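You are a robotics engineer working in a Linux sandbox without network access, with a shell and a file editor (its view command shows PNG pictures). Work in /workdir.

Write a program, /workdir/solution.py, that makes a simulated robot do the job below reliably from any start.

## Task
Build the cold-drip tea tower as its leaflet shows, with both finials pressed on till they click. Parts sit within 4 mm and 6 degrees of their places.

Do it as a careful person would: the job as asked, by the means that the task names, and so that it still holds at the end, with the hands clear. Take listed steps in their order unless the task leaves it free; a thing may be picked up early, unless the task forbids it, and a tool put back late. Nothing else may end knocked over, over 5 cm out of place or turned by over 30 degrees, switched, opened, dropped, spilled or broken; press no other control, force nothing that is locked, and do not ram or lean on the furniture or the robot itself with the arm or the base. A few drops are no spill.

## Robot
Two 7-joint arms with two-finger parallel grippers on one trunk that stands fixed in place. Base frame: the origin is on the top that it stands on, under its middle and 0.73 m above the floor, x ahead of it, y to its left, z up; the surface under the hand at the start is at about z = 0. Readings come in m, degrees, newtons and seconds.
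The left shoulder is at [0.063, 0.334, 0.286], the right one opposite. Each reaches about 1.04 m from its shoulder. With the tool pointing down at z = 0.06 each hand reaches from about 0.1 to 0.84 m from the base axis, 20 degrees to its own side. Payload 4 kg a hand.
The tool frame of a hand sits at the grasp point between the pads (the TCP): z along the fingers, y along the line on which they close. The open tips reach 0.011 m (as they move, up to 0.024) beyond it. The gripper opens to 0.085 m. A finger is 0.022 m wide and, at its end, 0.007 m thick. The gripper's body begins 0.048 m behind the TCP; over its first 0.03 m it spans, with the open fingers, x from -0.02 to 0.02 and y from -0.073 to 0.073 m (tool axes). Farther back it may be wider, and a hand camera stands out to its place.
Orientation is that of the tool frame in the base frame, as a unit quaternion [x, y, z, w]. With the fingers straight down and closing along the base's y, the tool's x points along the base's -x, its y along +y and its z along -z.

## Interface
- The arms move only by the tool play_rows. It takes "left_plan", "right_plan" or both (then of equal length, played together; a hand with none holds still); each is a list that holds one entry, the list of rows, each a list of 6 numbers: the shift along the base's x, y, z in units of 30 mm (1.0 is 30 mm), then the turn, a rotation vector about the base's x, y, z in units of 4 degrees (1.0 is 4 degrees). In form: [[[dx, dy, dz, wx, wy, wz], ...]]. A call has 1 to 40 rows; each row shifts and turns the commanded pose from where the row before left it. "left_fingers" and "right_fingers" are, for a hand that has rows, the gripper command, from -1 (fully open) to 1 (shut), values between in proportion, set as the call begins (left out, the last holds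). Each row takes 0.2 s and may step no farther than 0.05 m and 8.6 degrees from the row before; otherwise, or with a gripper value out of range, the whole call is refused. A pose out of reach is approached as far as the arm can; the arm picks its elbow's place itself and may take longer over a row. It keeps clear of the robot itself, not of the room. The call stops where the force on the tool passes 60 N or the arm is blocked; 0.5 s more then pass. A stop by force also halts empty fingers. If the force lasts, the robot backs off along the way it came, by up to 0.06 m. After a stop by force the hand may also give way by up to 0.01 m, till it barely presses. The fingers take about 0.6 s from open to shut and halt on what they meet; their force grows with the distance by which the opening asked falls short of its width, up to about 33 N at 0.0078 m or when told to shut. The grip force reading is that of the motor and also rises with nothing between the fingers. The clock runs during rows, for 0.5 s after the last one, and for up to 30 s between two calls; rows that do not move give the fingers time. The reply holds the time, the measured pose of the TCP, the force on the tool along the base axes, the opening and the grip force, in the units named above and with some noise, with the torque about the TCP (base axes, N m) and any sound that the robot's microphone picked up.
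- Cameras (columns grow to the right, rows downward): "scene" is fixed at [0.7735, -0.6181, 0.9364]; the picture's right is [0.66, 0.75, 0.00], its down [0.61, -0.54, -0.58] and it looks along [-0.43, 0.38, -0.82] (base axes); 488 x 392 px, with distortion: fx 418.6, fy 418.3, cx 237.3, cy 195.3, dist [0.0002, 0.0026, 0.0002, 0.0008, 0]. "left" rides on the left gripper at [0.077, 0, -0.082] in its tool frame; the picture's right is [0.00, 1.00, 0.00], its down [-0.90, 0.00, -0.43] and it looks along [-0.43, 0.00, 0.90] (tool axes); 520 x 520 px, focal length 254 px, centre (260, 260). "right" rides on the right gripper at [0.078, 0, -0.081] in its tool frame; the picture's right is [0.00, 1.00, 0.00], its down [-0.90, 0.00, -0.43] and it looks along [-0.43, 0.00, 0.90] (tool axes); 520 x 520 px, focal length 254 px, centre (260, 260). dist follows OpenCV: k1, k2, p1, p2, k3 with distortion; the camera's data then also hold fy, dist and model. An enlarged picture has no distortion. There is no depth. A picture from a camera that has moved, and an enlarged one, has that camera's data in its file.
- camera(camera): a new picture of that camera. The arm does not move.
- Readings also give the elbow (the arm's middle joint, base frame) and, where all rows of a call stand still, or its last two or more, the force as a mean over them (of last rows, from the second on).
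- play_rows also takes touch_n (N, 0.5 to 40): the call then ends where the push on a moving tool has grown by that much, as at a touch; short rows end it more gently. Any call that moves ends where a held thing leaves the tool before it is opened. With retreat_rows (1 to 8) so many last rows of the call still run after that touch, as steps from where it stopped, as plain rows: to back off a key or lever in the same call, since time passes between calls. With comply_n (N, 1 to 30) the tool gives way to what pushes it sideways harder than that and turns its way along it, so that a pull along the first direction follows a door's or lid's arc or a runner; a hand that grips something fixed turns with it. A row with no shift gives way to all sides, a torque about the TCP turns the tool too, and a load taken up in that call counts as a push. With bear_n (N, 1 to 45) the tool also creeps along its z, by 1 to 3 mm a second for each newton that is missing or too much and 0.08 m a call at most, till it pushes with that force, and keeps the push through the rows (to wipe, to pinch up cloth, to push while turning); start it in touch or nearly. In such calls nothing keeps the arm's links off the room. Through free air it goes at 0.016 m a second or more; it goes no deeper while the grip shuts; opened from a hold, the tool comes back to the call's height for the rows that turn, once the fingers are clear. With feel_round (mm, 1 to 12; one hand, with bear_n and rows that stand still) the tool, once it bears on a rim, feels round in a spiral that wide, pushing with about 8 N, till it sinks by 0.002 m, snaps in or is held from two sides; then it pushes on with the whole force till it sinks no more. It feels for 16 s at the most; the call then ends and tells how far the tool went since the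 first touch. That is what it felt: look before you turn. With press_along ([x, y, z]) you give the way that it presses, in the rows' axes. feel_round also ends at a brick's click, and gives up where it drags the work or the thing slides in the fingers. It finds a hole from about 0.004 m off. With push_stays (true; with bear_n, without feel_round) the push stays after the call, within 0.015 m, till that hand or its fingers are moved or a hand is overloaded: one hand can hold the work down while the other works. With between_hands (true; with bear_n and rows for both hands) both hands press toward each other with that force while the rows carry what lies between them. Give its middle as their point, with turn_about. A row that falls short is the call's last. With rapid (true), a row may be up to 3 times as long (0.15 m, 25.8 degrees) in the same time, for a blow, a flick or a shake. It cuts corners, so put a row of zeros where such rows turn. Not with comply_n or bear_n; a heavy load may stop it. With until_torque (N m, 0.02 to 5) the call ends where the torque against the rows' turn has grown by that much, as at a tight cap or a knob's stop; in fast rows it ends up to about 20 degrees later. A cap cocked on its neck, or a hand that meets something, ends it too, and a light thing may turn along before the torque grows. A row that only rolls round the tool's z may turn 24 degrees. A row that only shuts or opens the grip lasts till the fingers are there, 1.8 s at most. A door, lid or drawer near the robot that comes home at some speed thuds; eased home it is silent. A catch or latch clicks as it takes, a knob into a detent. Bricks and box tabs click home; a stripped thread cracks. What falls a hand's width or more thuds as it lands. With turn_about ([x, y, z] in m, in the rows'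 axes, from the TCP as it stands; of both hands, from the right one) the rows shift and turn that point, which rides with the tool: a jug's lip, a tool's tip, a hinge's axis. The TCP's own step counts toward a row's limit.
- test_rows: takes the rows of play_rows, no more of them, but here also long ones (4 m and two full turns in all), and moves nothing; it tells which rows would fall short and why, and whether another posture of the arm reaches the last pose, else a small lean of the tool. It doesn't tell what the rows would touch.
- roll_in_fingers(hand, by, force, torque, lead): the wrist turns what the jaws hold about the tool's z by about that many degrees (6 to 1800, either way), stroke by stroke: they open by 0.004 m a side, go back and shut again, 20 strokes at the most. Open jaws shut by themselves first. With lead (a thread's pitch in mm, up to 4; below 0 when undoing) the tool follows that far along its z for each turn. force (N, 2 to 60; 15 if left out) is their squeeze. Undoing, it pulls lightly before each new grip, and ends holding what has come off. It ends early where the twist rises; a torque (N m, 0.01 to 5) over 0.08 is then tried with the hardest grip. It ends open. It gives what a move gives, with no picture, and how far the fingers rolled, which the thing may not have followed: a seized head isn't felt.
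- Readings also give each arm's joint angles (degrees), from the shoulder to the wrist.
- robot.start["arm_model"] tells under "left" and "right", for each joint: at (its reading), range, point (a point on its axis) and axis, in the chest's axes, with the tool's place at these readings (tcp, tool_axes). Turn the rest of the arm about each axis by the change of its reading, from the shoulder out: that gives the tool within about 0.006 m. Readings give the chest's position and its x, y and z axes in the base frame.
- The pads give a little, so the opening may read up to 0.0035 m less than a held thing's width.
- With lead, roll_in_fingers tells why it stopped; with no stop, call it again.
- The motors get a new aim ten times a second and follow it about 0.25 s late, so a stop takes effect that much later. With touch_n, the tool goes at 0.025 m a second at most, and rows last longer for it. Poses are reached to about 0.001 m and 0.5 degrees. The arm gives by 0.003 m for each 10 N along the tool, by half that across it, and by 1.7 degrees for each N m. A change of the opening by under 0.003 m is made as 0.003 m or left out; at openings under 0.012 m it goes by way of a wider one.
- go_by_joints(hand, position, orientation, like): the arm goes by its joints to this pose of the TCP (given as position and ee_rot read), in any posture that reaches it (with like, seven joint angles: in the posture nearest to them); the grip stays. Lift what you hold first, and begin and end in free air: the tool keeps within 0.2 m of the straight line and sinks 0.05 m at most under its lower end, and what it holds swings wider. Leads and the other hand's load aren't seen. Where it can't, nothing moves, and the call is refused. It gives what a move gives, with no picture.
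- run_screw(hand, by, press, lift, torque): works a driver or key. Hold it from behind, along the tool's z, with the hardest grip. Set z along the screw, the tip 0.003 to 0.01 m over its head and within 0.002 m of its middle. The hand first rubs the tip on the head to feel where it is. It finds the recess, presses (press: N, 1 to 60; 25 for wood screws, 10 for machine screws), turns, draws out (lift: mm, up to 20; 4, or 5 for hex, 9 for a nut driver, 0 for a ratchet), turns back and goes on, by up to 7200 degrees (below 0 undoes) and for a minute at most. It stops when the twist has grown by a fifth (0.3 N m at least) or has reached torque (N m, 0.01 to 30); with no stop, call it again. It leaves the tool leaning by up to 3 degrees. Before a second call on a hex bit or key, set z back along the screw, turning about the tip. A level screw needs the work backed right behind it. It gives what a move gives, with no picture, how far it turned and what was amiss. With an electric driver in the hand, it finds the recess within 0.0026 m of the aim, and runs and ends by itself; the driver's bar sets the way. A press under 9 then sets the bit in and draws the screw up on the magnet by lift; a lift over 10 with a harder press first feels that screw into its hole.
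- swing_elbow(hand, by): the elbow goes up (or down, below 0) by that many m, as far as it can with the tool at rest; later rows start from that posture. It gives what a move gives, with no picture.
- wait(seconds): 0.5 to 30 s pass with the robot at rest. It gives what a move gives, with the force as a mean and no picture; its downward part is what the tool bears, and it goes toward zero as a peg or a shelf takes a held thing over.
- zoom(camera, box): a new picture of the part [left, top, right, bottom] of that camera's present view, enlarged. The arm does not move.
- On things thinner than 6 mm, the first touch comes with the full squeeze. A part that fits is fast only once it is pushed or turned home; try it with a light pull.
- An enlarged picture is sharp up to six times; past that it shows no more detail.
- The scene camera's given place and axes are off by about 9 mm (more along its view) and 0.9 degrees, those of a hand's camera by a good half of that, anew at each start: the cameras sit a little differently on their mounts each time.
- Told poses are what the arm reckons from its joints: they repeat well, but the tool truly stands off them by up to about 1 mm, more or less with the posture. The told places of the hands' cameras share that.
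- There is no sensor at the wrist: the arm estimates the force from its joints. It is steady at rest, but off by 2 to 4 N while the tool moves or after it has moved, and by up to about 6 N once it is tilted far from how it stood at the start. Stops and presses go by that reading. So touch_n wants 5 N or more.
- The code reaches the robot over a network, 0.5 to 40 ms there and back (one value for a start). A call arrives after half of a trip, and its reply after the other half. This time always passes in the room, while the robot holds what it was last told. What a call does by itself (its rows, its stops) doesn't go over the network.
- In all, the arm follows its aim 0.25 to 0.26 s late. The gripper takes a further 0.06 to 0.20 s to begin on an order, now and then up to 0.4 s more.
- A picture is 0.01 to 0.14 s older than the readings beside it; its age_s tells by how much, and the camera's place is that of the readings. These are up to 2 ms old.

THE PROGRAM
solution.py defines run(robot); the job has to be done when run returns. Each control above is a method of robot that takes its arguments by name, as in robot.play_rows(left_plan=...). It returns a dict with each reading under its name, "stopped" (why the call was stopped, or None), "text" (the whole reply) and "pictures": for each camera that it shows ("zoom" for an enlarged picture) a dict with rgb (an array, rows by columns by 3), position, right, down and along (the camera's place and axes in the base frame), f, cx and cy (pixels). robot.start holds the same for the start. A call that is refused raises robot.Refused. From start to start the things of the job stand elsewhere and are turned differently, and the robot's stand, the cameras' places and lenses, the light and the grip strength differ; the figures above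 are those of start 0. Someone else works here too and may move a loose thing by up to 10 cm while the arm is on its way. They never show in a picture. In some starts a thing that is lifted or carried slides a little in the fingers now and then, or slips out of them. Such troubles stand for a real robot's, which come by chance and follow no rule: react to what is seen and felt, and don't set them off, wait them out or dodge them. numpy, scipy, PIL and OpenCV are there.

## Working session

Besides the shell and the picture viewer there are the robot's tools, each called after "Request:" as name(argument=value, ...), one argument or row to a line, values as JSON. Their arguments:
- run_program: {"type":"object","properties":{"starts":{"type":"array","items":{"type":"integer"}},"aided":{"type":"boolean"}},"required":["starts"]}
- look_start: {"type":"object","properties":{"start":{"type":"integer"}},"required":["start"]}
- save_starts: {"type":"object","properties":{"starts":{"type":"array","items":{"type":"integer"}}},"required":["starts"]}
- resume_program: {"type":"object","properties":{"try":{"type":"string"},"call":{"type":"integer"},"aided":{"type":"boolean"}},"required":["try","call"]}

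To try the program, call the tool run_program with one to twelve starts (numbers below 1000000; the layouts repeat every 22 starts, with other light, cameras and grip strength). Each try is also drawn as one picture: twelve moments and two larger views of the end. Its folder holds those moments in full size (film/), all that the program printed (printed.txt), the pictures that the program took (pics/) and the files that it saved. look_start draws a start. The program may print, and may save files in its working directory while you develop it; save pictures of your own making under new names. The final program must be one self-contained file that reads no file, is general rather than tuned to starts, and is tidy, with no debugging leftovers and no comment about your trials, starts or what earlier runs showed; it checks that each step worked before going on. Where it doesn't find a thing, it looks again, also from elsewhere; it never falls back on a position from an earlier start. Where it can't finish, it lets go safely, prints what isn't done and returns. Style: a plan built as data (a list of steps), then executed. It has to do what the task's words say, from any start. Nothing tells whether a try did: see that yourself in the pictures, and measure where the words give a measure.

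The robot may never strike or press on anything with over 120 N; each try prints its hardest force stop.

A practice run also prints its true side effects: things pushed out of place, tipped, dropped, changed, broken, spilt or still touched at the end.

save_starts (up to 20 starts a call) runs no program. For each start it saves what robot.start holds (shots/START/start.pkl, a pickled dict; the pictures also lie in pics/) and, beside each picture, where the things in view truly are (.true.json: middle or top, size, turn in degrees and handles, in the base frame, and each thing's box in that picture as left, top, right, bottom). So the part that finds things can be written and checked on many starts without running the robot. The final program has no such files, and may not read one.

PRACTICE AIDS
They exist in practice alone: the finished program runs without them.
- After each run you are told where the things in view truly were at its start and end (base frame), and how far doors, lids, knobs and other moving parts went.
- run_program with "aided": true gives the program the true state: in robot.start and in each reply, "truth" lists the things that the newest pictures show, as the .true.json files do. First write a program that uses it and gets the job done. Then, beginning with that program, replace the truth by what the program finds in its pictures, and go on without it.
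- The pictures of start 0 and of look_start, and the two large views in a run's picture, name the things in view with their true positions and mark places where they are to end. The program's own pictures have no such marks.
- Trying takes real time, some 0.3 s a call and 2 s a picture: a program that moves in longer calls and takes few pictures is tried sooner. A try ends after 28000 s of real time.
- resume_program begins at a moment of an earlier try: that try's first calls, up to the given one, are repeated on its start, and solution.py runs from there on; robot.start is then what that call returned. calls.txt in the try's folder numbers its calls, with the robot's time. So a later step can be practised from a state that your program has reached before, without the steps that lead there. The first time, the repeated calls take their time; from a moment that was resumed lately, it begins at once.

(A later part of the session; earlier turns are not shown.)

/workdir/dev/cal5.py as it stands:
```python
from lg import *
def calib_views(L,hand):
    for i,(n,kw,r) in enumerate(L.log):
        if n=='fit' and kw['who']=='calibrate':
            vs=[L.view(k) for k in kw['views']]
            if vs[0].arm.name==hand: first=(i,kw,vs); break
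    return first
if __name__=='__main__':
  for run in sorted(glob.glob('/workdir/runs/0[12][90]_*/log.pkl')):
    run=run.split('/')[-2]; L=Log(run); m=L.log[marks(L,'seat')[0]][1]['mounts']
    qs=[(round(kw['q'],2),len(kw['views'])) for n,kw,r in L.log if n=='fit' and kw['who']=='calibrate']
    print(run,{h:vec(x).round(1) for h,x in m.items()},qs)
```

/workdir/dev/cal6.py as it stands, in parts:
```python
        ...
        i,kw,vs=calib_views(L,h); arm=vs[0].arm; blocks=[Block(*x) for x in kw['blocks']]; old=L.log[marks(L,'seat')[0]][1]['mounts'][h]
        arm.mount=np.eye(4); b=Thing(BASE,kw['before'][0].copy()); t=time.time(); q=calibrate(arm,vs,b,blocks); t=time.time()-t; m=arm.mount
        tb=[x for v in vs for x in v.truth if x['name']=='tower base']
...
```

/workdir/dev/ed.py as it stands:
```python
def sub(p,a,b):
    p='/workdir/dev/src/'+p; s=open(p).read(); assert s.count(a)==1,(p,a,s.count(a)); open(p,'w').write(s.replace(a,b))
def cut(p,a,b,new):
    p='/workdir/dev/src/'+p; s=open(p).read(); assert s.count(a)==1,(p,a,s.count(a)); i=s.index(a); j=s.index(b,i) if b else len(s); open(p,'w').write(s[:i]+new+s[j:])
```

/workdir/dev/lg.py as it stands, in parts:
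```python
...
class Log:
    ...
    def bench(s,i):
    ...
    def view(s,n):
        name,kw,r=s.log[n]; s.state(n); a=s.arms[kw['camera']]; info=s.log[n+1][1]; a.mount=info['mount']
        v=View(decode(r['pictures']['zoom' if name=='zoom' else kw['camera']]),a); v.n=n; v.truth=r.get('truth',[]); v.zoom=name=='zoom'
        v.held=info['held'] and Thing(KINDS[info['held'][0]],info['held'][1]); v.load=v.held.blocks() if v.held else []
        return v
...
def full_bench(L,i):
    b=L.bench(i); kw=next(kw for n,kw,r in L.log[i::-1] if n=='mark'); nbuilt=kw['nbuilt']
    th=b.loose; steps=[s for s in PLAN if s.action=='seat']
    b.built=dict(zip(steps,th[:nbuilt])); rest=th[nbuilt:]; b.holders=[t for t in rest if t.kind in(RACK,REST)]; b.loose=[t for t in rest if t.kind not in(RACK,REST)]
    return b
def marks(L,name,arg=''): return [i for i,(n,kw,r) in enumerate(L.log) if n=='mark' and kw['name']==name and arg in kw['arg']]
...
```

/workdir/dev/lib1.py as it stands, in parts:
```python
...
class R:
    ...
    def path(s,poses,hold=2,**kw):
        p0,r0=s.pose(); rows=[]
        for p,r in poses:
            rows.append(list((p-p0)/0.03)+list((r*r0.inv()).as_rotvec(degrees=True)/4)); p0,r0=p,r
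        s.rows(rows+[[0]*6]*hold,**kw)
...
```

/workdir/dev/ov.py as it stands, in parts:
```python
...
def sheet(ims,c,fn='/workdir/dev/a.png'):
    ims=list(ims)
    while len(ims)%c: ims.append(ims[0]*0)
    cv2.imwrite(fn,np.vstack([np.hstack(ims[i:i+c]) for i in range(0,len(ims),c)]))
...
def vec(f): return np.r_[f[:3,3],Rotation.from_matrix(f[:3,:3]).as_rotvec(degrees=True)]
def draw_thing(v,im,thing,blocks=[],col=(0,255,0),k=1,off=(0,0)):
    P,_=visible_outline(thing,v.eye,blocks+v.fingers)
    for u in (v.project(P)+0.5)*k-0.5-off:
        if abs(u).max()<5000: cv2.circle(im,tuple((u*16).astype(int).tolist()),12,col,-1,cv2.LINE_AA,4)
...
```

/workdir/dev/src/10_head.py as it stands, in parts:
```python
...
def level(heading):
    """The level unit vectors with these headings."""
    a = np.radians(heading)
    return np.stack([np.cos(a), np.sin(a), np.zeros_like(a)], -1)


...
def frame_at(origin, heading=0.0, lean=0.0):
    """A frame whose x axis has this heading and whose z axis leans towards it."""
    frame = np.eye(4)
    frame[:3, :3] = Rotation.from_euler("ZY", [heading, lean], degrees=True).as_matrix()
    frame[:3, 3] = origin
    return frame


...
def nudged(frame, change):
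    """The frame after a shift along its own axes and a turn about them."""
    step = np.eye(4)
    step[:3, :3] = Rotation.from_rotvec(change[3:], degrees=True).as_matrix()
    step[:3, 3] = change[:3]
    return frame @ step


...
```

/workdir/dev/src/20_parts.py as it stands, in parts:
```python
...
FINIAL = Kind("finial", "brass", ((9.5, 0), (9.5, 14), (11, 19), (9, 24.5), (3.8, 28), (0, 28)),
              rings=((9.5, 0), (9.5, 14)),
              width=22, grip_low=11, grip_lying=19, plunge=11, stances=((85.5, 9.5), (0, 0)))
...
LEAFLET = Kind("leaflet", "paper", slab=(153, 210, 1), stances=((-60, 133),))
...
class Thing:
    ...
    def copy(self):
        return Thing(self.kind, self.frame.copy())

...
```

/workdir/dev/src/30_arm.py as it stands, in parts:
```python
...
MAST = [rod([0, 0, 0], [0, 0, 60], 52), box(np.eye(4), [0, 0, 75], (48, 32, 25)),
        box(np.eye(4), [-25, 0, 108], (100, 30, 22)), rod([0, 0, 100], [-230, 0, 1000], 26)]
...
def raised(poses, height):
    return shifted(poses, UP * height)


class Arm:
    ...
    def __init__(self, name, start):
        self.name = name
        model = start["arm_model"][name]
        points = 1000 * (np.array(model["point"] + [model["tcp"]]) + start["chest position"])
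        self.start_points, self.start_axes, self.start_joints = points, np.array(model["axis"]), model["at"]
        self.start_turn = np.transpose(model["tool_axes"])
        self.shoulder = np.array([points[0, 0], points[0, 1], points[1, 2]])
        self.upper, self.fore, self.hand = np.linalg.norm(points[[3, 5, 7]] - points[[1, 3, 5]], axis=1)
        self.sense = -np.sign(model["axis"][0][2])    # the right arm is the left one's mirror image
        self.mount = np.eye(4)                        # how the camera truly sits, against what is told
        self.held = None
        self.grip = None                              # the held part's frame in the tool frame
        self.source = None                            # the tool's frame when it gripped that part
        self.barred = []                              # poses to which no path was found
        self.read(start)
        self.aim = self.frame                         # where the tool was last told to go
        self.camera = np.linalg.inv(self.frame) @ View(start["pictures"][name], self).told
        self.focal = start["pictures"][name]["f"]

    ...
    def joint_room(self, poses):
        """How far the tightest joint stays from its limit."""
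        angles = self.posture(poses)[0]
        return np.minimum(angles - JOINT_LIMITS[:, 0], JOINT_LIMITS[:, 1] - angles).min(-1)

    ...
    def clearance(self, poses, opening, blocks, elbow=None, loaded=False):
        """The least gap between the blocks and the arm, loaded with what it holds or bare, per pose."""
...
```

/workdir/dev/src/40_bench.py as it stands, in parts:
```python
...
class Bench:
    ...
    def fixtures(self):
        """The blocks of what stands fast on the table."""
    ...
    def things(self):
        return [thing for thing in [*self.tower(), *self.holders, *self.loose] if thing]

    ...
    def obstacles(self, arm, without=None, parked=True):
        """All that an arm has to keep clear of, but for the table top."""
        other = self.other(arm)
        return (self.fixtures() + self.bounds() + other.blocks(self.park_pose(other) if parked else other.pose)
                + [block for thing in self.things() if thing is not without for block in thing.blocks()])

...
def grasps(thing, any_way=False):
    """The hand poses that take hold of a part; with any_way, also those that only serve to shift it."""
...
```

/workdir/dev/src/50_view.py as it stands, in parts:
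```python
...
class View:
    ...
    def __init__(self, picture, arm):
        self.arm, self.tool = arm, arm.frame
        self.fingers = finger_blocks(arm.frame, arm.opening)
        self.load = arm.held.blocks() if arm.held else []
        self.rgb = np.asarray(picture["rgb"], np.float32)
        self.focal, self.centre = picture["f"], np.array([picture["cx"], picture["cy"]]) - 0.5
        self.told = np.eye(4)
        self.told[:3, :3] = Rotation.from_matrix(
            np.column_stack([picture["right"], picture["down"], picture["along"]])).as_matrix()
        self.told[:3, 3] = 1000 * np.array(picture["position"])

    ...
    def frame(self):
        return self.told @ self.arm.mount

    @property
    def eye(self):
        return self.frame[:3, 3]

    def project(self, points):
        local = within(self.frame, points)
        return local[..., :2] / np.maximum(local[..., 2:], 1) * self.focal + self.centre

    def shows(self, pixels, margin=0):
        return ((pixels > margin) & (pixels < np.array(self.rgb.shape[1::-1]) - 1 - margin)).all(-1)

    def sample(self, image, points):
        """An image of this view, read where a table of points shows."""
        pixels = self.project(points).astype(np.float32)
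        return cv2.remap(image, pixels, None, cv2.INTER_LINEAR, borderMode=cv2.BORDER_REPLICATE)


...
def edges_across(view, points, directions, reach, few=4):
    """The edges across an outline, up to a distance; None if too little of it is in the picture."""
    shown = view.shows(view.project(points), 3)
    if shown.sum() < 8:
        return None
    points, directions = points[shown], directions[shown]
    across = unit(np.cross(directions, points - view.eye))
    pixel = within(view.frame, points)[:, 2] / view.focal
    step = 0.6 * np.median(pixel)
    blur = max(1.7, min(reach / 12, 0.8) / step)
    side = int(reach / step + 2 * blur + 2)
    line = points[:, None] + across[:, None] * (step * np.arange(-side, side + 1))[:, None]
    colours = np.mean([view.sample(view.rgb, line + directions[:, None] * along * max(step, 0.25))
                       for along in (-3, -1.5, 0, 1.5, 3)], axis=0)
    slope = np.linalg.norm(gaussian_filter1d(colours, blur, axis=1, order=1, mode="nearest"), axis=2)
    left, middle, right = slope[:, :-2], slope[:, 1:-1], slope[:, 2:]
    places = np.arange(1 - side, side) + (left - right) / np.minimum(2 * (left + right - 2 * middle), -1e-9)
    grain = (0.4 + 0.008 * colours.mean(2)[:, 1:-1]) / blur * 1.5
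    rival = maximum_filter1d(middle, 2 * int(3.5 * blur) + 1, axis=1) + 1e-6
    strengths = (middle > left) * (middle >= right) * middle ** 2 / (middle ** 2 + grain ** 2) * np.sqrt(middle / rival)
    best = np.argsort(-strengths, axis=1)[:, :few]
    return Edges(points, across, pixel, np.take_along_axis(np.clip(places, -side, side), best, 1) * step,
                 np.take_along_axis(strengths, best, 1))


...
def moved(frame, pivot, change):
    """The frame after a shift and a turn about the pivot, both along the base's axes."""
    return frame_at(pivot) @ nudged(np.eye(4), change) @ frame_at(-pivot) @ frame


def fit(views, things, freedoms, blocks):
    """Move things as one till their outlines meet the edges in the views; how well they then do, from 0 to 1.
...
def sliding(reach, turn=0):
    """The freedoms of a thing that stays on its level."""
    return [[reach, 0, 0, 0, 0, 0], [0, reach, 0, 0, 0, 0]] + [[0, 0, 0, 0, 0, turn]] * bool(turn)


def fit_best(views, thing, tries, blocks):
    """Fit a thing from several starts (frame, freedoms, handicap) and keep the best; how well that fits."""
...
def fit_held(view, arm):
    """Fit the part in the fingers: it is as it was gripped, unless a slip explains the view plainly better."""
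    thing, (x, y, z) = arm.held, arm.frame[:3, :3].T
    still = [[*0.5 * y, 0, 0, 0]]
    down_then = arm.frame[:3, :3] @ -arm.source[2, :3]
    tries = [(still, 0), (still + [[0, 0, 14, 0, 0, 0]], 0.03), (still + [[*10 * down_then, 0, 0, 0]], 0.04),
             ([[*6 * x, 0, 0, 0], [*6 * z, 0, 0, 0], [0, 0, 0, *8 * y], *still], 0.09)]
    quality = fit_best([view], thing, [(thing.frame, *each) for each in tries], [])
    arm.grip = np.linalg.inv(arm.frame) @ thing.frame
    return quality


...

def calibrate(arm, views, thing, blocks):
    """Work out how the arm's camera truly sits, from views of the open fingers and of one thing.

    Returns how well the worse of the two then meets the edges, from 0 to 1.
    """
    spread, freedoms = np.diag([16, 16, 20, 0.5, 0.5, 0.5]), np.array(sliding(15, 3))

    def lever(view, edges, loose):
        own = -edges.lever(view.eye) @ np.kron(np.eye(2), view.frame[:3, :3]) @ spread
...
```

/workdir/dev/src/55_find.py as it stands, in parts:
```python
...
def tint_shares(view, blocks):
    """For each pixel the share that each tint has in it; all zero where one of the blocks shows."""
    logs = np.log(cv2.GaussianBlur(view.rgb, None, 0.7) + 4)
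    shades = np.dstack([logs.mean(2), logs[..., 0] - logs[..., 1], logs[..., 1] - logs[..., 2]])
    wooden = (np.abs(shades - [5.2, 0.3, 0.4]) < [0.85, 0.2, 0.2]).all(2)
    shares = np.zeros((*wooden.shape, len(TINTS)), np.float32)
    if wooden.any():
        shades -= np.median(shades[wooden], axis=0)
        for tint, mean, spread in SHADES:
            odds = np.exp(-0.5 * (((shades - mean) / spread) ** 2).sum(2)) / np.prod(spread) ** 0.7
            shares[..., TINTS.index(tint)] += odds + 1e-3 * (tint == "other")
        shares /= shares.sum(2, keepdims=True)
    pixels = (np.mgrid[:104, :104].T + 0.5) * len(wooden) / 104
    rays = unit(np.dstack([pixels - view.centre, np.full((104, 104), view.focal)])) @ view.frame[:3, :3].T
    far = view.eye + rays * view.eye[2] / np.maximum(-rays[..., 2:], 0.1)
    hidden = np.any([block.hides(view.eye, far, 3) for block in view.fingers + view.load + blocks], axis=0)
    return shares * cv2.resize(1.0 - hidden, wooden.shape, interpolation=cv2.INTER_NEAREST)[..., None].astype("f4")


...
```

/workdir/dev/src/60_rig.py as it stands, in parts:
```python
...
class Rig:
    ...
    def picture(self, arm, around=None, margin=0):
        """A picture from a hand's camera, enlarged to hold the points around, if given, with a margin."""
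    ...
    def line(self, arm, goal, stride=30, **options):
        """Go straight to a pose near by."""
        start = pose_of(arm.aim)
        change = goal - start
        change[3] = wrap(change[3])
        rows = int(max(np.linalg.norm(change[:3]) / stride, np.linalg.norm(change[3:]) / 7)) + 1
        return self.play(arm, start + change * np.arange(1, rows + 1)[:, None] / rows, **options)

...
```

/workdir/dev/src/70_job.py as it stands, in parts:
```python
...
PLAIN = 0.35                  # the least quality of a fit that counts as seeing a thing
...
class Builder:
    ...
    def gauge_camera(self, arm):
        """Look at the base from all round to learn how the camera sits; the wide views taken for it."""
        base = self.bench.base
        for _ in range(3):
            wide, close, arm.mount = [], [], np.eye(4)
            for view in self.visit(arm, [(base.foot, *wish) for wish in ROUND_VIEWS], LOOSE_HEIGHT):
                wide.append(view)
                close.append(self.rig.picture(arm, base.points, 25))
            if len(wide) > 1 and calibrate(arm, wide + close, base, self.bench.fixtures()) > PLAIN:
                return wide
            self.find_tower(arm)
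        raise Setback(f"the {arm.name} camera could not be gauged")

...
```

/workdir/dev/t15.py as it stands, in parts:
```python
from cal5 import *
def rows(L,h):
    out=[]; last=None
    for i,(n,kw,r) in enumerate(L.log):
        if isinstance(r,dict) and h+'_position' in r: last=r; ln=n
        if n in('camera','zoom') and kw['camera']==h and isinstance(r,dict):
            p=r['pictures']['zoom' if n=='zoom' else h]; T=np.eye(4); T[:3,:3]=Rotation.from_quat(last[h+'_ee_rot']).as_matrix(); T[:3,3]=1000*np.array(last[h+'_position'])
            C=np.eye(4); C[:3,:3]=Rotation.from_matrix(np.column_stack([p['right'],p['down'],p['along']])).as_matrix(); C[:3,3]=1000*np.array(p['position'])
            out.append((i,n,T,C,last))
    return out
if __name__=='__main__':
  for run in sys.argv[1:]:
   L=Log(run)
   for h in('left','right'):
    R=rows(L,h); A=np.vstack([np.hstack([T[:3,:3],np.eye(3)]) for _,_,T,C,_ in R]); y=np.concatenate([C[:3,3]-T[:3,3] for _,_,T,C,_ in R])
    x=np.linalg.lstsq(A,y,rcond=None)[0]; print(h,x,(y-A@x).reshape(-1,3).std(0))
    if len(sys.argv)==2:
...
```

```bash
cd /workdir/dev; cat > /tmp/e.py <<'EOF'
import sys; sys.path.insert(0,'/workdir/dev')
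from ed import *
sub('50_view.py','''        self.arm, self.tool = arm, arm.frame
''','''        self.arm, self.reading = arm, arm.frame
''')
sub('50_view.py','''        self.rgb = np.asarray(picture["rgb"], np.float32)
''','''        self.rgb = np.asarray(picture["rgb"], np.uint8)
''')
sub('50_view.py','''        return self.told @ self.arm.mount
''','''        return self.arm.datum @ self.told @ self.arm.mount

    @property
    def tool(self):
        return self.arm.datum @ self.told @ np.linalg.inv(self.arm.camera)
''')
sub('50_view.py','''    def sample(self, image, points):
        """An image of this view, read where a table of points shows."""
        pixels = self.project(points).astype(np.float32)
        return cv2.remap(image, pixels, None, cv2.INTER_LINEAR, borderMode=cv2.BORDER_REPLICATE)
''','''    def colours(self, points):
        """The picture's colours where a table of points shows."""
        pixels = self.project(points).astype(np.float32)
        return cv2.remap(self.rgb.astype(np.float32), pixels, None, cv2.INTER_LINEAR, borderMode=cv2.BORDER_REPLICATE)
''')
sub('50_view.py','''    colours = np.mean([view.sample(view.rgb, line + directions[:, None] * along * max(step, 0.25))
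                       for along in (-3, -1.5, 0, 1.5, 3)], axis=0)
''','''    lines = [line + directions[:, None] * along * max(step, 0.25) for along in (-3, -1.5, 0, 1.5, 3)]
    colours = view.colours(np.vstack(lines)).reshape(len(lines), *line.shape).mean(0)
''')
sub('50_view.py','''def calibrate(''','''def match_readings(arm, views):
    """Work out the lever and the fixed shift by which the camera's told place differs from the tool's."""
    rows = np.vstack([np.hstack([view.reading[:3, :3], np.eye(3)]) for view in views] + [0.1 * np.eye(6)[3:]])
    gaps = np.concatenate([(view.told - view.reading)[:3, 3] for view in views] + [np.zeros(3)])
    arm.camera[:3, 3], shift = np.split(np.linalg.lstsq(rows, gaps, rcond=None)[0], 2)
    arm.datum = frame_at(-shift)


def calibrate(''')
sub('50_view.py','''    thing, (x, y, z) = arm.held, arm.frame[:3, :3].T
    still = [[*0.5 * y, 0, 0, 0]]
    down_then = arm.frame[:3, :3] @ -arm.source[2, :3]''','''    thing, (x, y, z) = arm.held, view.tool[:3, :3].T
    still = [[*0.5 * y, 0, 0, 0]]
    down_then = view.tool[:3, :3] @ -arm.source[2, :3]''')
sub('50_view.py','''    quality = fit_best([view], thing, [(thing.frame, *each) for each in tries], [])
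    arm.grip = np.linalg.inv(arm.frame) @ thing.frame''','''    quality = fit_best([view], thing, [(view.tool @ arm.grip, *each) for each in tries], [])
    arm.grip = np.linalg.inv(view.tool) @ thing.frame''')
sub('30_arm.py','''        self.held = None
        self.grip''','''        self.datum = np.eye(4)                        # brings the camera's told place into line with the tool's
        self.held = None
        self.grip''')
sub('55_find.py','cv2.GaussianBlur(view.rgb, None, 0.7)','cv2.GaussianBlur(view.rgb.astype(np.float32), None, 0.7)')
sub('70_job.py','''            if len(wide) > 1 and calibrate(arm, wide + close, base, self.bench.fixtures()) > PLAIN:
                return wide
''','''            if len(wide) > 2:
                match_readings(arm, wide)
                if calibrate(arm, wide + close, base, self.bench.fixtures()) > 0.55:
                    return wide
''')
EOF
python /tmp/e.py; sed -i 's/arm.mount=np.eye(4); b=Thing/match_readings(arm,vs[:len(vs)\/\/2]); arm.mount=np.eye(4); b=Thing/' cal6.py;  python cal6.py '0[12][90]_*'
```

```text
019_start22 r q0.77 pads0.98 base0.77 [-1.5  7.4  2.5  0.   0.6 -0.4] d [-1.3 -0.5 -0.1 -0.1  0.3 -0.2] [0.4 0.8] 0.77/0.0 0.77/0.0 0.77/0.0 1s
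019_start22 l q0.79 pads0.96 base0.79 [ 5.8 -4.9  2.  -0.2  0.2 -0.2] d [ 1.3 -0.4  1.9  0.1 -0.2 -0.1] [0.6 1.2] 0.79/0.0 0.79/0.0 0.79/0.0 1s
019_start24 r q0.79 pads0.98 base0.79 [ 2.2  1.8 -1.7 -0.5  0.2 -0. ] d [-1.   0.1  0.2  0.   0.2 -0.2] [0.1 0.8] 0.79/0.0 0.79/0.0 0.79/0.0 1s
019_start24 l q0.73 pads0.98 base0.73 [-0.6 -4.6 -2.   0.2  0.8 -0.1] d [ 0.4  1.2  0.3  0.3  0.  -0.4] [0.3 0.2] 0.73/0.0 0.73/0.0 0.73/0.0 1s
020_start23 r q0.84 pads0.98 base0.84 [ 0.1 -2.3 15.   0.1 -0.3  0.1] d [ 0.1  0.   0.3  0.  -0.   0. ] [ 1.2 -0.6] 0.84/0.0 0.84/0.0 0.84/0.0 2s
020_start23 l q0.75 pads0.96 base0.75 [ 0.4  5.2 -9.   0.3 -0.3 -0.1] d [ 0.7  0.3  0.3  0.1 -0.4  0.7] [ 1.  -0.1] 0.75/0.0 0.75/0.0 0.75/0.0 2s
020_start30 r q0.84 pads0.98 base0.84 [ 0.2  1.4 -9.6 -0.  -0.1 -0.7] d [-0.  -0.   0.2  0.  -0.   0.1] [0.1 1.4] 0.84/0.0 0.84/0.0 0.84/0.0 2s
020_start30 l q0.75 pads0.97 base0.75 [ 4.2 -2.8 -4.6  0.1 -0.7  0. ] d [ 0.9 -2.5 -3.  -0.7 -0.3  0.2] [-0.5 -0.6] 0.75/0.0 0.75/0.0 0.75/0.0 2s
020_start31 r q0.80 pads0.97 base0.80 [ 0.6 -0.4 -0.5 -0.1  0.6 -0.3] d [-0.1 -0.4 -0.1 -0.1  0.1 -0.1] [0.7 0.1] 0.80/0.0 0.80/0.0 0.80/0.0 2s
020_start31 l q0.80 pads0.98 base0.80 [ 7.   1.1  5.5  0.1  0.5 -0.1] d [-0.5 -0.4  0.  -0.1 -0.2  0.7] [0.9 0.2] 0.80/0.0 0.80/0.0 0.80/0.0 2s
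020_start32 r q0.81 pads0.98 base0.81 [-1.7  2.6  6.4 -0.   0.6 -0. ] d [ 0.3  0.2  0.3  0.1 -0.1  0.1] [ 0.4 -0.7] 0.81/0.0 0.81/0.0 0.81/0.0 2s
020_start32 l q0.80 pads0.94 base0.80 [-1.1  6.3 -1.5 -0.6  0.3  0.4] d [ 2.5  1.3 -0.3  0.2 -0.5  0.1] [0.1 0. ] 0.80/0.0 0.80/0.0 0.80/0.0 2s
020_start33 r q0.82 pads0.97 base0.82 [-1.5  3.7  3.4  0.6  0.2 -0.2] d [ 0.5 -0.1  1.3  0.1 -0.1  0. ] [ 0.4 -0.5] 0.82/0.0 0.82/0.0 0.82/0.0 2s
020_start33 l q0.68 pads0.97 base0.68 [ 2.1 -0.  -9.4  0.2  0.2 -0.1] d [-0.5 -5.  -3.5 -1.4  0.2  0. ] [-0.6 -0.6] 0.68/0.0 0.68/0.0 0.68/0.0 1s
020_start34 r q0.85 pads0.98 base0.85 [-0.5  7.1 -4.9  0.3 -0.8 -0.3] d [-0.  -0.2  0.2 -0.   0.  -0.1] [-0.  -0.1] 0.85/0.0 0.85/0.0 0.85/0.0 1s
020_start34 l q0.77 pads0.95 base0.77 [-0.4 -2.5 -6.8  0.6  0.4  0.1] d [ 1.5 -0.4  0.4 -0.  -0.2 -0.3] [0.4 0.1] 0.77/0.0 0.77/0.0 0.77/0.0 1s
020_start35 r q0.82 pads0.97 base0.82 [ 2.3 -2.1 -2.   0.5  0.1 -0. ] d [-0.4 -0.1 -0.  -0.   0.1  0.1] [1.4 0.4] 0.82/0.0 0.82/0.0 0.82/0.0 1s
020_start35 l q0.81 pads0.98 base0.81 [-0.3  0.3 -8.   0.5  0.5 -0.1] d [-0.1 -2.4 -3.1 -0.7  0.1  0.2] [ 0.4 -0.2] 0.81/0.0 0.81/0.0 0.81/0.0 2s
```

```bash
cd /workdir/dev; cat > t16.py <<'EOF'
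from t15 import *
from scipy.optimize import least_squares
for run in sys.argv[1:]:
   L=Log(run)
   for h in('left','right'):
    R=rows(L,h); R=[r for k,r in enumerate(R) if k==0 or r[4] is not R[k-1][4]]; M0=np.linalg.inv(R[0][2])@R[0][3]
    def res(x,n):
        E=nudged(np.eye(4),np.r_[x[6:9],x[9:12]*n]); M=nudged(M0,x[:6]); return np.array([vec(np.linalg.inv(E@T@M)@C) for _,_,T,C,_ in R])
    for n in (0,1):
        x=least_squares(lambda x:(res(x,n)*[1,1,1,3,3,3]).ravel(),np.zeros(12)).x; print(run,h,len(R),x[6:],res(x,n).std(0))
EOF
python t16.py 020_start33 019_start24 020_start30 020_start23
```

```text
020_start33 left 96 [ 2.05 -0.73  0.23  0.    0.    0.  ] [0.29 0.33 0.26 0.08 0.08 0.08]
020_start33 left 96 [ 2.21 -0.86 -0.03 -0.04 -0.02 -0.01] [0.3  0.33 0.28 0.06 0.07 0.07]
020_start33 right 112 [-0.67 -0.04 -0.44  0.    0.    0.  ] [0.32 0.28 0.25 0.08 0.08 0.08]
020_start33 right 112 [-0.71 -0.28 -0.59 -0.03 -0.    0.01] [0.33 0.28 0.26 0.07 0.08 0.08]
019_start24 left 81 [ 0.43 -1.52  0.22  0.    0.    0.  ] [0.19 0.15 0.14 0.06 0.06 0.05]
019_start24 left 81 [ 0.36 -1.31  0.23  0.03  0.01 -0.01] [0.2  0.16 0.16 0.06 0.05 0.05]
019_start24 right 40 [-0.3   0.37 -0.24  0.    0.    0.  ] [0.17 0.15 0.14 0.06 0.07 0.05]
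019_start24 right 40 [-0.34  0.47 -0.25  0.04  0.01  0.01] [0.19 0.16 0.15 0.05 0.06 0.04]
020_start30 left 85 [ 1.77 -0.85 -0.27  0.    0.    0.  ] [0.32 0.2  0.24 0.05 0.07 0.05]
020_start30 left 85 [ 1.74 -0.86 -0.24 -0.    0.   -0.  ] [0.32 0.2  0.24 0.05 0.07 0.05]
020_start30 right 71 [-0.59 -0.03 -0.42  0.    0.    0.  ] [0.26 0.26 0.2  0.07 0.07 0.07]
020_start30 right 71 [-0.56 -0.03 -0.44 -0.01 -0.01 -0.01] [0.27 0.26 0.21 0.06 0.07 0.06]
020_start23 left 66 [0.95 0.97 0.23 0.   0.   0.  ] [0.27 0.25 0.28 0.06 0.08 0.08]
020_start23 left 66 [ 1.01  0.96  0.1  -0.01 -0.02 -0.  ] [0.27 0.26 0.29 0.06 0.08 0.08]
020_start23 right 26 [-0.15 -0.34 -0.2   0.    0.    0.  ] [0.22 0.19 0.29 0.1  0.07 0.06]
020_start23 right 26 [ 0.22 -0.48 -0.73  0.   -0.07  0.02] [0.21 0.21 0.33 0.07 0.06 0.05]
```

```bash
cd /workdir/dev; cat > t13.py <<'EOF'
from lg import *
L=Log('020_start23'); i=marks(L,'shift')[-1]; b=full_bench(L,i)
for t in b.things(): print(t.kind.name,t.middle,round(t.heading))
print(b.leaflet.foot,b.leaflet.heading)
th=[t for t in b.loose if t.kind is FINIAL][0]
for arm in b.arms:
  bl=b.obstacles(arm,th)
  for g in grasps(th):
    col=np.array([raised(g,h) for h in (0,50)])
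    gaps=[arm.clearance(col,40,[x]).min() for x in bl]; k=int(np.argmin(gaps))
    print(arm.name,g[3:],arm.joint_room(col).min().round(),round(gaps[k]),bl[k].frame[:3,3],bl[k].half)
EOF
python t13.py
```

```text
base [326.38 122.11  19.98] -197
flask [326.59 121.87  55.98] -197
walnut column [383.5  103.84  82.48] -197
walnut column [268.58 140.4   82.48] -197
shelf [326.53 121.46 121.98] -198
brew glass [326.69 122.07 144.98] -197
leaf basket [328.52 121.18 162.48] -197
brass column [383.52 104.26 179.98] -197
brass column [269.38 139.78 179.98] -197
shelf [327.31 122.12 216.98] -197
finial [383.41 104.12 235.98] -197
column rack [606.64 252.07  11.  ] 15
shelf rest [612.59 106.08   3.  ] 6
shelf rest [620.99  17.94   3.  ] 6
lid [187.66 350.54   9.  ] 0
finial [379.45 -21.25  10.6 ] -144
drip needle [535.08 231.51  71.  ] 0
water glass [104.82 156.02  44.  ] 0
[ 588. -128.  133.] -93.00000000000003
left [-144.16    0.  ] 24.0 -11 [ 587.37 -140.11  126.  ] (159, 218, 20)
left [-144.16  -15.  ] 31.0 -10 [ 587.37 -140.11  126.  ] (159, 218, 20)
left [-144.16   15.  ] 26.0 -13 [ 587.37 -140.11  126.  ] (159, 218, 20)
left [-144.16  -30.  ] 22.0 -9 [ 587.37 -140.11  126.  ] (159, 218, 20)
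left [-144.16   30.  ] 36.0 -16 [ 587.37 -140.11  126.  ] (159, 218, 20)
left [-144.16  -42.  ] 14.0 -7 [ 587.37 -140.11  126.  ] (159, 218, 20)
left [35.84  0.  ] 24.0 -11 [ 587.37 -140.11  126.  ] (159, 218, 20)
left [ 35.84 -15.  ] 26.0 -13 [ 587.37 -140.11  126.  ] (159, 218, 20)
left [35.84 15.  ] 31.0 -10 [ 587.37 -140.11  126.  ] (159, 218, 20)
left [ 35.84 -30.  ] 24.0 -16 [ 587.37 -140.11  126.  ] (159, 218, 20)
left [35.84 30.  ] 43.0 -9 [ 587.37 -140.11  126.  ] (159, 218, 20)
left [ 35.84 -42.  ] 14.0 -18 [ 587.37 -140.11  126.  ] (159, 218, 20)
right [-144.16    0.  ] -12.0 -11 [ 587.37 -140.11  126.  ] (159, 218, 20)
right [-144.16  -15.  ] -15.0 -10 [ 587.37 -140.11  126.  ] (159, 218, 20)
right [-144.16   15.  ] -6.0 -13 [ 587.37 -140.11  126.  ] (159, 218, 20)
right [-144.16  -30.  ] -15.0 -9 [ 587.37 -140.11  126.  ] (159, 218, 20)
right [-144.16   30.  ] -16.0 -16 [ 587.37 -140.11  126.  ] (159, 218, 20)
right [-144.16  -42.  ] -15.0 -7 [ 587.37 -140.11  126.  ] (159, 218, 20)
right [35.84  0.  ] 19.0 -11 [ 587.37 -140.11  126.  ] (159, 218, 20)
right [ 35.84 -15.  ] -6.0 -13 [ 587.37 -140.11  126.  ] (159, 218, 20)
right [35.84 15.  ] 44.0 -10 [ 587.37 -140.11  126.  ] (159, 218, 20)
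right [ 35.84 -30.  ] -19.0 -16 [ 587.37 -140.11  126.  ] (159, 218, 20)
right [35.84 30.  ] 30.0 -9 [ 587.37 -140.11  126.  ] (159, 218, 20)
right [ 35.84 -42.  ] -18.0 -18 [ 587.37 -140.11  126.  ] (159, 218, 20)
```

View /workdir/runs/020_start23/film.png

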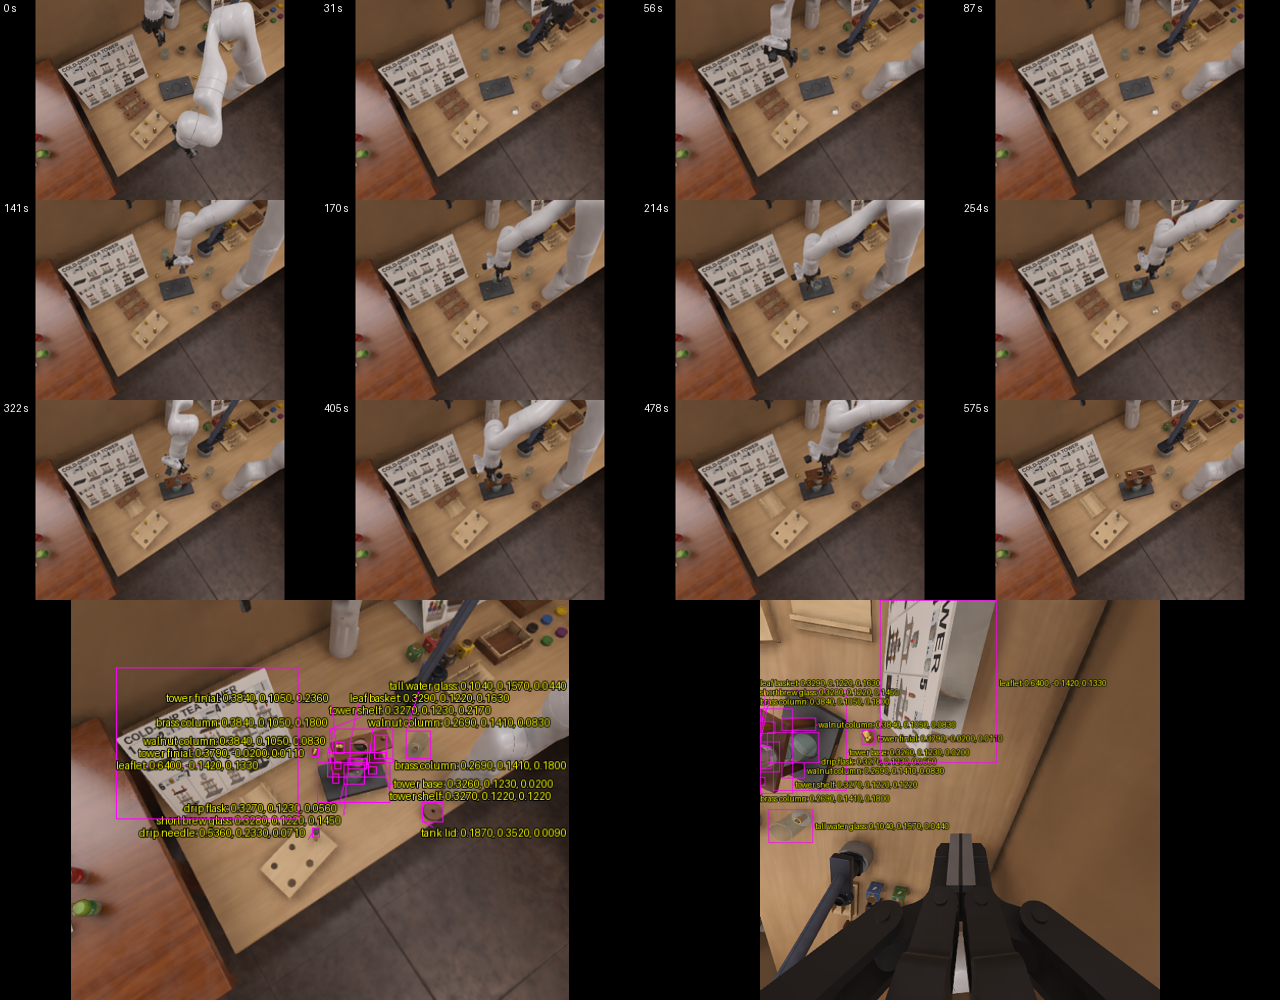

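```bash
cd /workdir/dev; cat > t17.py <<'EOF'
from lg import *
def true_leaflet(L):
    for r in [L.st]+[r for _,_,r in L.log if isinstance(r,dict)]:
        for t in r.get('truth',[]):
            if t['name']=='leaflet': return Thing(LEAFLET,frame_at(np.array(t['centre'])*1000,t['yaw']+90,-60)),t
def survey_views(L):
    end=marks(L,'seat')[0]; vs=[L.view(kw['n']) for n,kw,r in L.log[:end] if n=='view']; b=full_bench(L,end)
    for a in b.arms: match_readings(a,[v for v in vs if v.arm is a and not v.zoom])
    return [v for v in vs if not v.zoom],b
if __name__=='__main__':
  ims=[]
  for run in sorted(glob.glob('/workdir/runs/0[12][890]_*/log.pkl')):
    run=run.split('/')[-2]; L=Log(run); tl,t=true_leaflet(L); kw=L.log[marks(L,'seat')[0]][1]
    print(run,vec(np.linalg.inv(tl.frame)@kw['leaflet']).round(1),t.get('size'),t['tilt'])
    if run=='020_start23':
        vs,b=survey_views(L)
        for v in vs[:12]:
            im=v.rgb[:,:,::-1].copy(); draw_thing(v,im,tl); draw_thing(v,im,b.leaflet,col=(0,0,255)); ims.append(cv2.resize(im,(380,380),interpolation=cv2.INTER_AREA))
  sheet(ims,4)
EOF
python t17.py
```

```text
018_start22 [-9.7 -1.5 16.8 -0.   0.  -0. ] [0.42, 0.193, 0.265] 0
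018_start24 [-13.1   1.   22.7   0.9   0.    0.5] [0.42, 0.193, 0.265] 0
018_start25 [-8.1 -2.1 14.1  0.   0.  -0. ] [0.42, 0.193, 0.265] 0
018_start26 [-7.1 -0.8 12.3 -0.   0.  -0. ] [0.42, 0.193, 0.265] 0
018_start27 [-9.1  0.2 15.8 -0.9 -0.  -0.5] [0.42, 0.193, 0.265] 0
018_start28 [-13.2  -8.4  22.9   0.9  -0.    0.5] [0.42, 0.193, 0.265] 0
019_start22 [-11.4   0.5  19.8  -0.    0.   -0. ] [0.42, 0.193, 0.265] 0
019_start24 [-13.1   1.   22.7   0.9   0.    0.5] [0.42, 0.193, 0.265] 0
020_start23 [ -6.5 -52.2  11.3  -1.7  -0.   -1. ] [0.42, 0.193, 0.265] 0
020_start30 [-8.6  0.7 14.8 -2.6 -0.  -1.5] [0.42, 0.193, 0.265] 0
020_start31 [-8.3 -6.9 14.4  0.  -0.   0. ] [0.42, 0.193, 0.265] 0
020_start32 [-11.3  -2.8  19.6   0.    0.   -0. ] [0.42, 0.193, 0.265] 0
020_start33 [-9.2 -3.9 16.  -0.9 -0.  -0.5] [0.42, 0.193, 0.265] 0
020_start34 [-10.9 -19.   19.   -3.5  -0.   -2. ] [0.42, 0.193, 0.265] 0
020_start35 [-9.6 -5.7 16.5 -0.9 -0.  -0.5] [0.42, 0.193, 0.265] 0
```

View /workdir/dev/a.png

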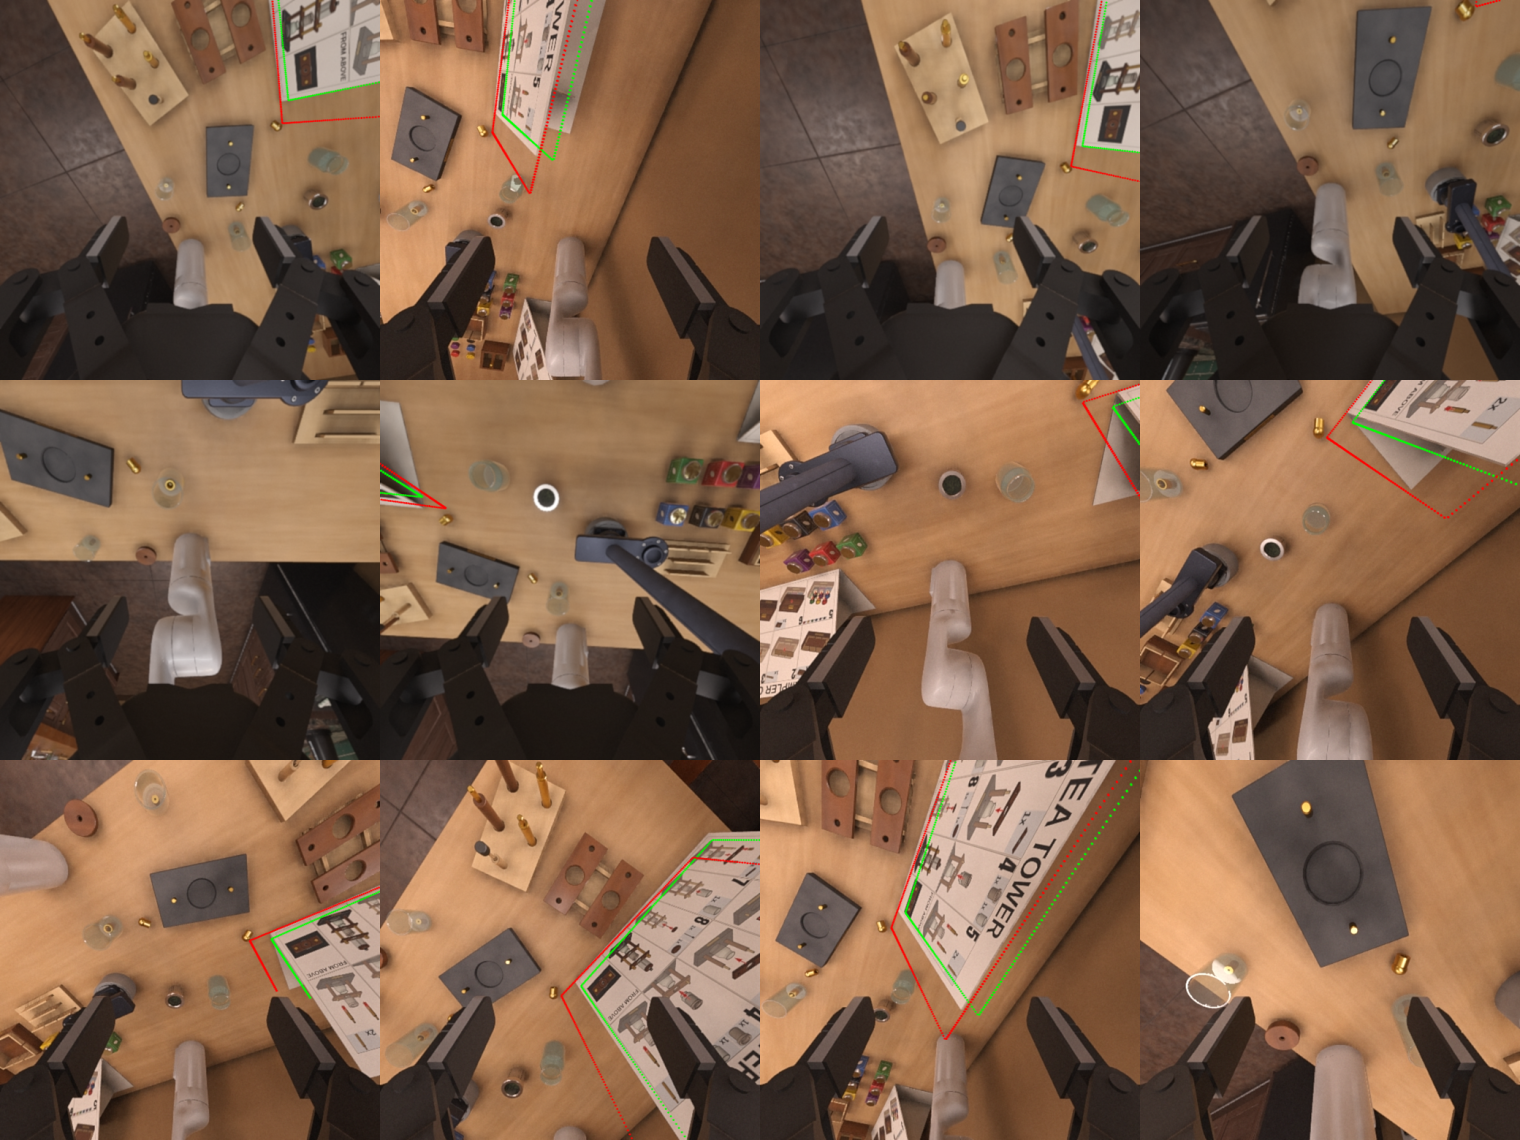

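```bash
cd /workdir/dev; cat > t18.py <<'EOF'
from t17 import *
rng=np.random.default_rng(0)
for run in sorted(glob.glob('/workdir/runs/0[12][90]_*/log.pkl')):
    run=run.split('/')[-2]; L=Log(run); tl,t=true_leaflet(L); vs,b=survey_views(L); out=[]
    tl.frame=tl.frame@frame_at([-10,0,17.3])
    for k in range(4):
        lf=b.leaflet.copy()
        if k: lf.frame=moved(tl.frame,tl.foot,np.r_[level(tl.heading)*rng.normal(0,6)+level(tl.heading+90)*rng.choice([-55,55]),0,0,rng.normal(0,2)])
        x,y=level(lf.heading),level(lf.heading+90); t0=time.time()
        q=fit(vs,[lf],[[*14*x,0,0,0],[*64*y,0,0,0],[0,0,0,0,0,4]],MAST); 
        q2=fit(vs,[lf],sliding(10,2),MAST)
        d=vec(np.linalg.inv(tl.frame)@lf.frame); out.append('%.2f %.2f (%.0f %.0f %.1f)'%(q,q2,d[2]/.866,d[1],d[5]*2))
    print(run,*out,'%.1fs'%(time.time()-t0))
EOF
python t18.py
```

```text
019_start22 0.63 0.63 (-1 -1 -0.6) 0.63 0.63 (-1 -1 -0.6) 0.63 0.63 (-1 -1 -0.6) 0.63 0.63 (-1 -1 -0.6) 0.9s
019_start24 0.52 0.51 (-0 -2 -0.5) 0.47 0.51 (-0 -2 -0.4) 0.44 0.51 (-0 -2 -0.5) 0.52 0.51 (-0 -2 -0.5) 1.0s
020_start23 0.36 0.48 (-0 -0 -0.7) 0.42 0.48 (-0 -0 -0.7) 0.31 0.48 (-0 -0 -0.8) 0.47 0.48 (-1 -0 -0.8) 1.0s
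020_start30 0.49 0.49 (1 0 -0.3) 0.48 0.49 (1 0 -0.3) 0.43 0.49 (1 0 -0.3) 0.47 0.49 (1 0 -0.3) 1.3s
020_start31 0.57 0.57 (-3 -1 -0.0) 0.57 0.57 (-3 -1 -0.0) 0.57 0.57 (-3 -1 -0.0) 0.57 0.57 (-3 -1 -0.0) 0.8s
020_start32 0.52 0.52 (-4 -1 -0.4) 0.47 0.52 (-4 -1 -0.4) 0.45 0.52 (-4 -1 -0.4) 0.51 0.52 (-4 -1 -0.4) 0.8s
020_start33 0.46 0.46 (-4 -0 -0.1) 0.43 0.46 (-4 -0 -0.1) 0.43 0.46 (-4 -0 -0.1) 0.46 0.46 (-4 -0 -0.1) 0.8s
020_start34 0.58 0.53 (-2 -1 -1.2) 0.58 0.54 (-2 0 -0.9) 0.58 0.53 (-2 -1 -1.2) 0.58 0.53 (-2 -1 -1.2) 0.7s
020_start35 0.53 0.53 (-2 1 -0.6) 0.51 0.53 (-2 1 -0.6) 0.53 0.53 (-2 1 -0.6) 0.52 0.53 (-2 1 -0.6) 0.9s
```

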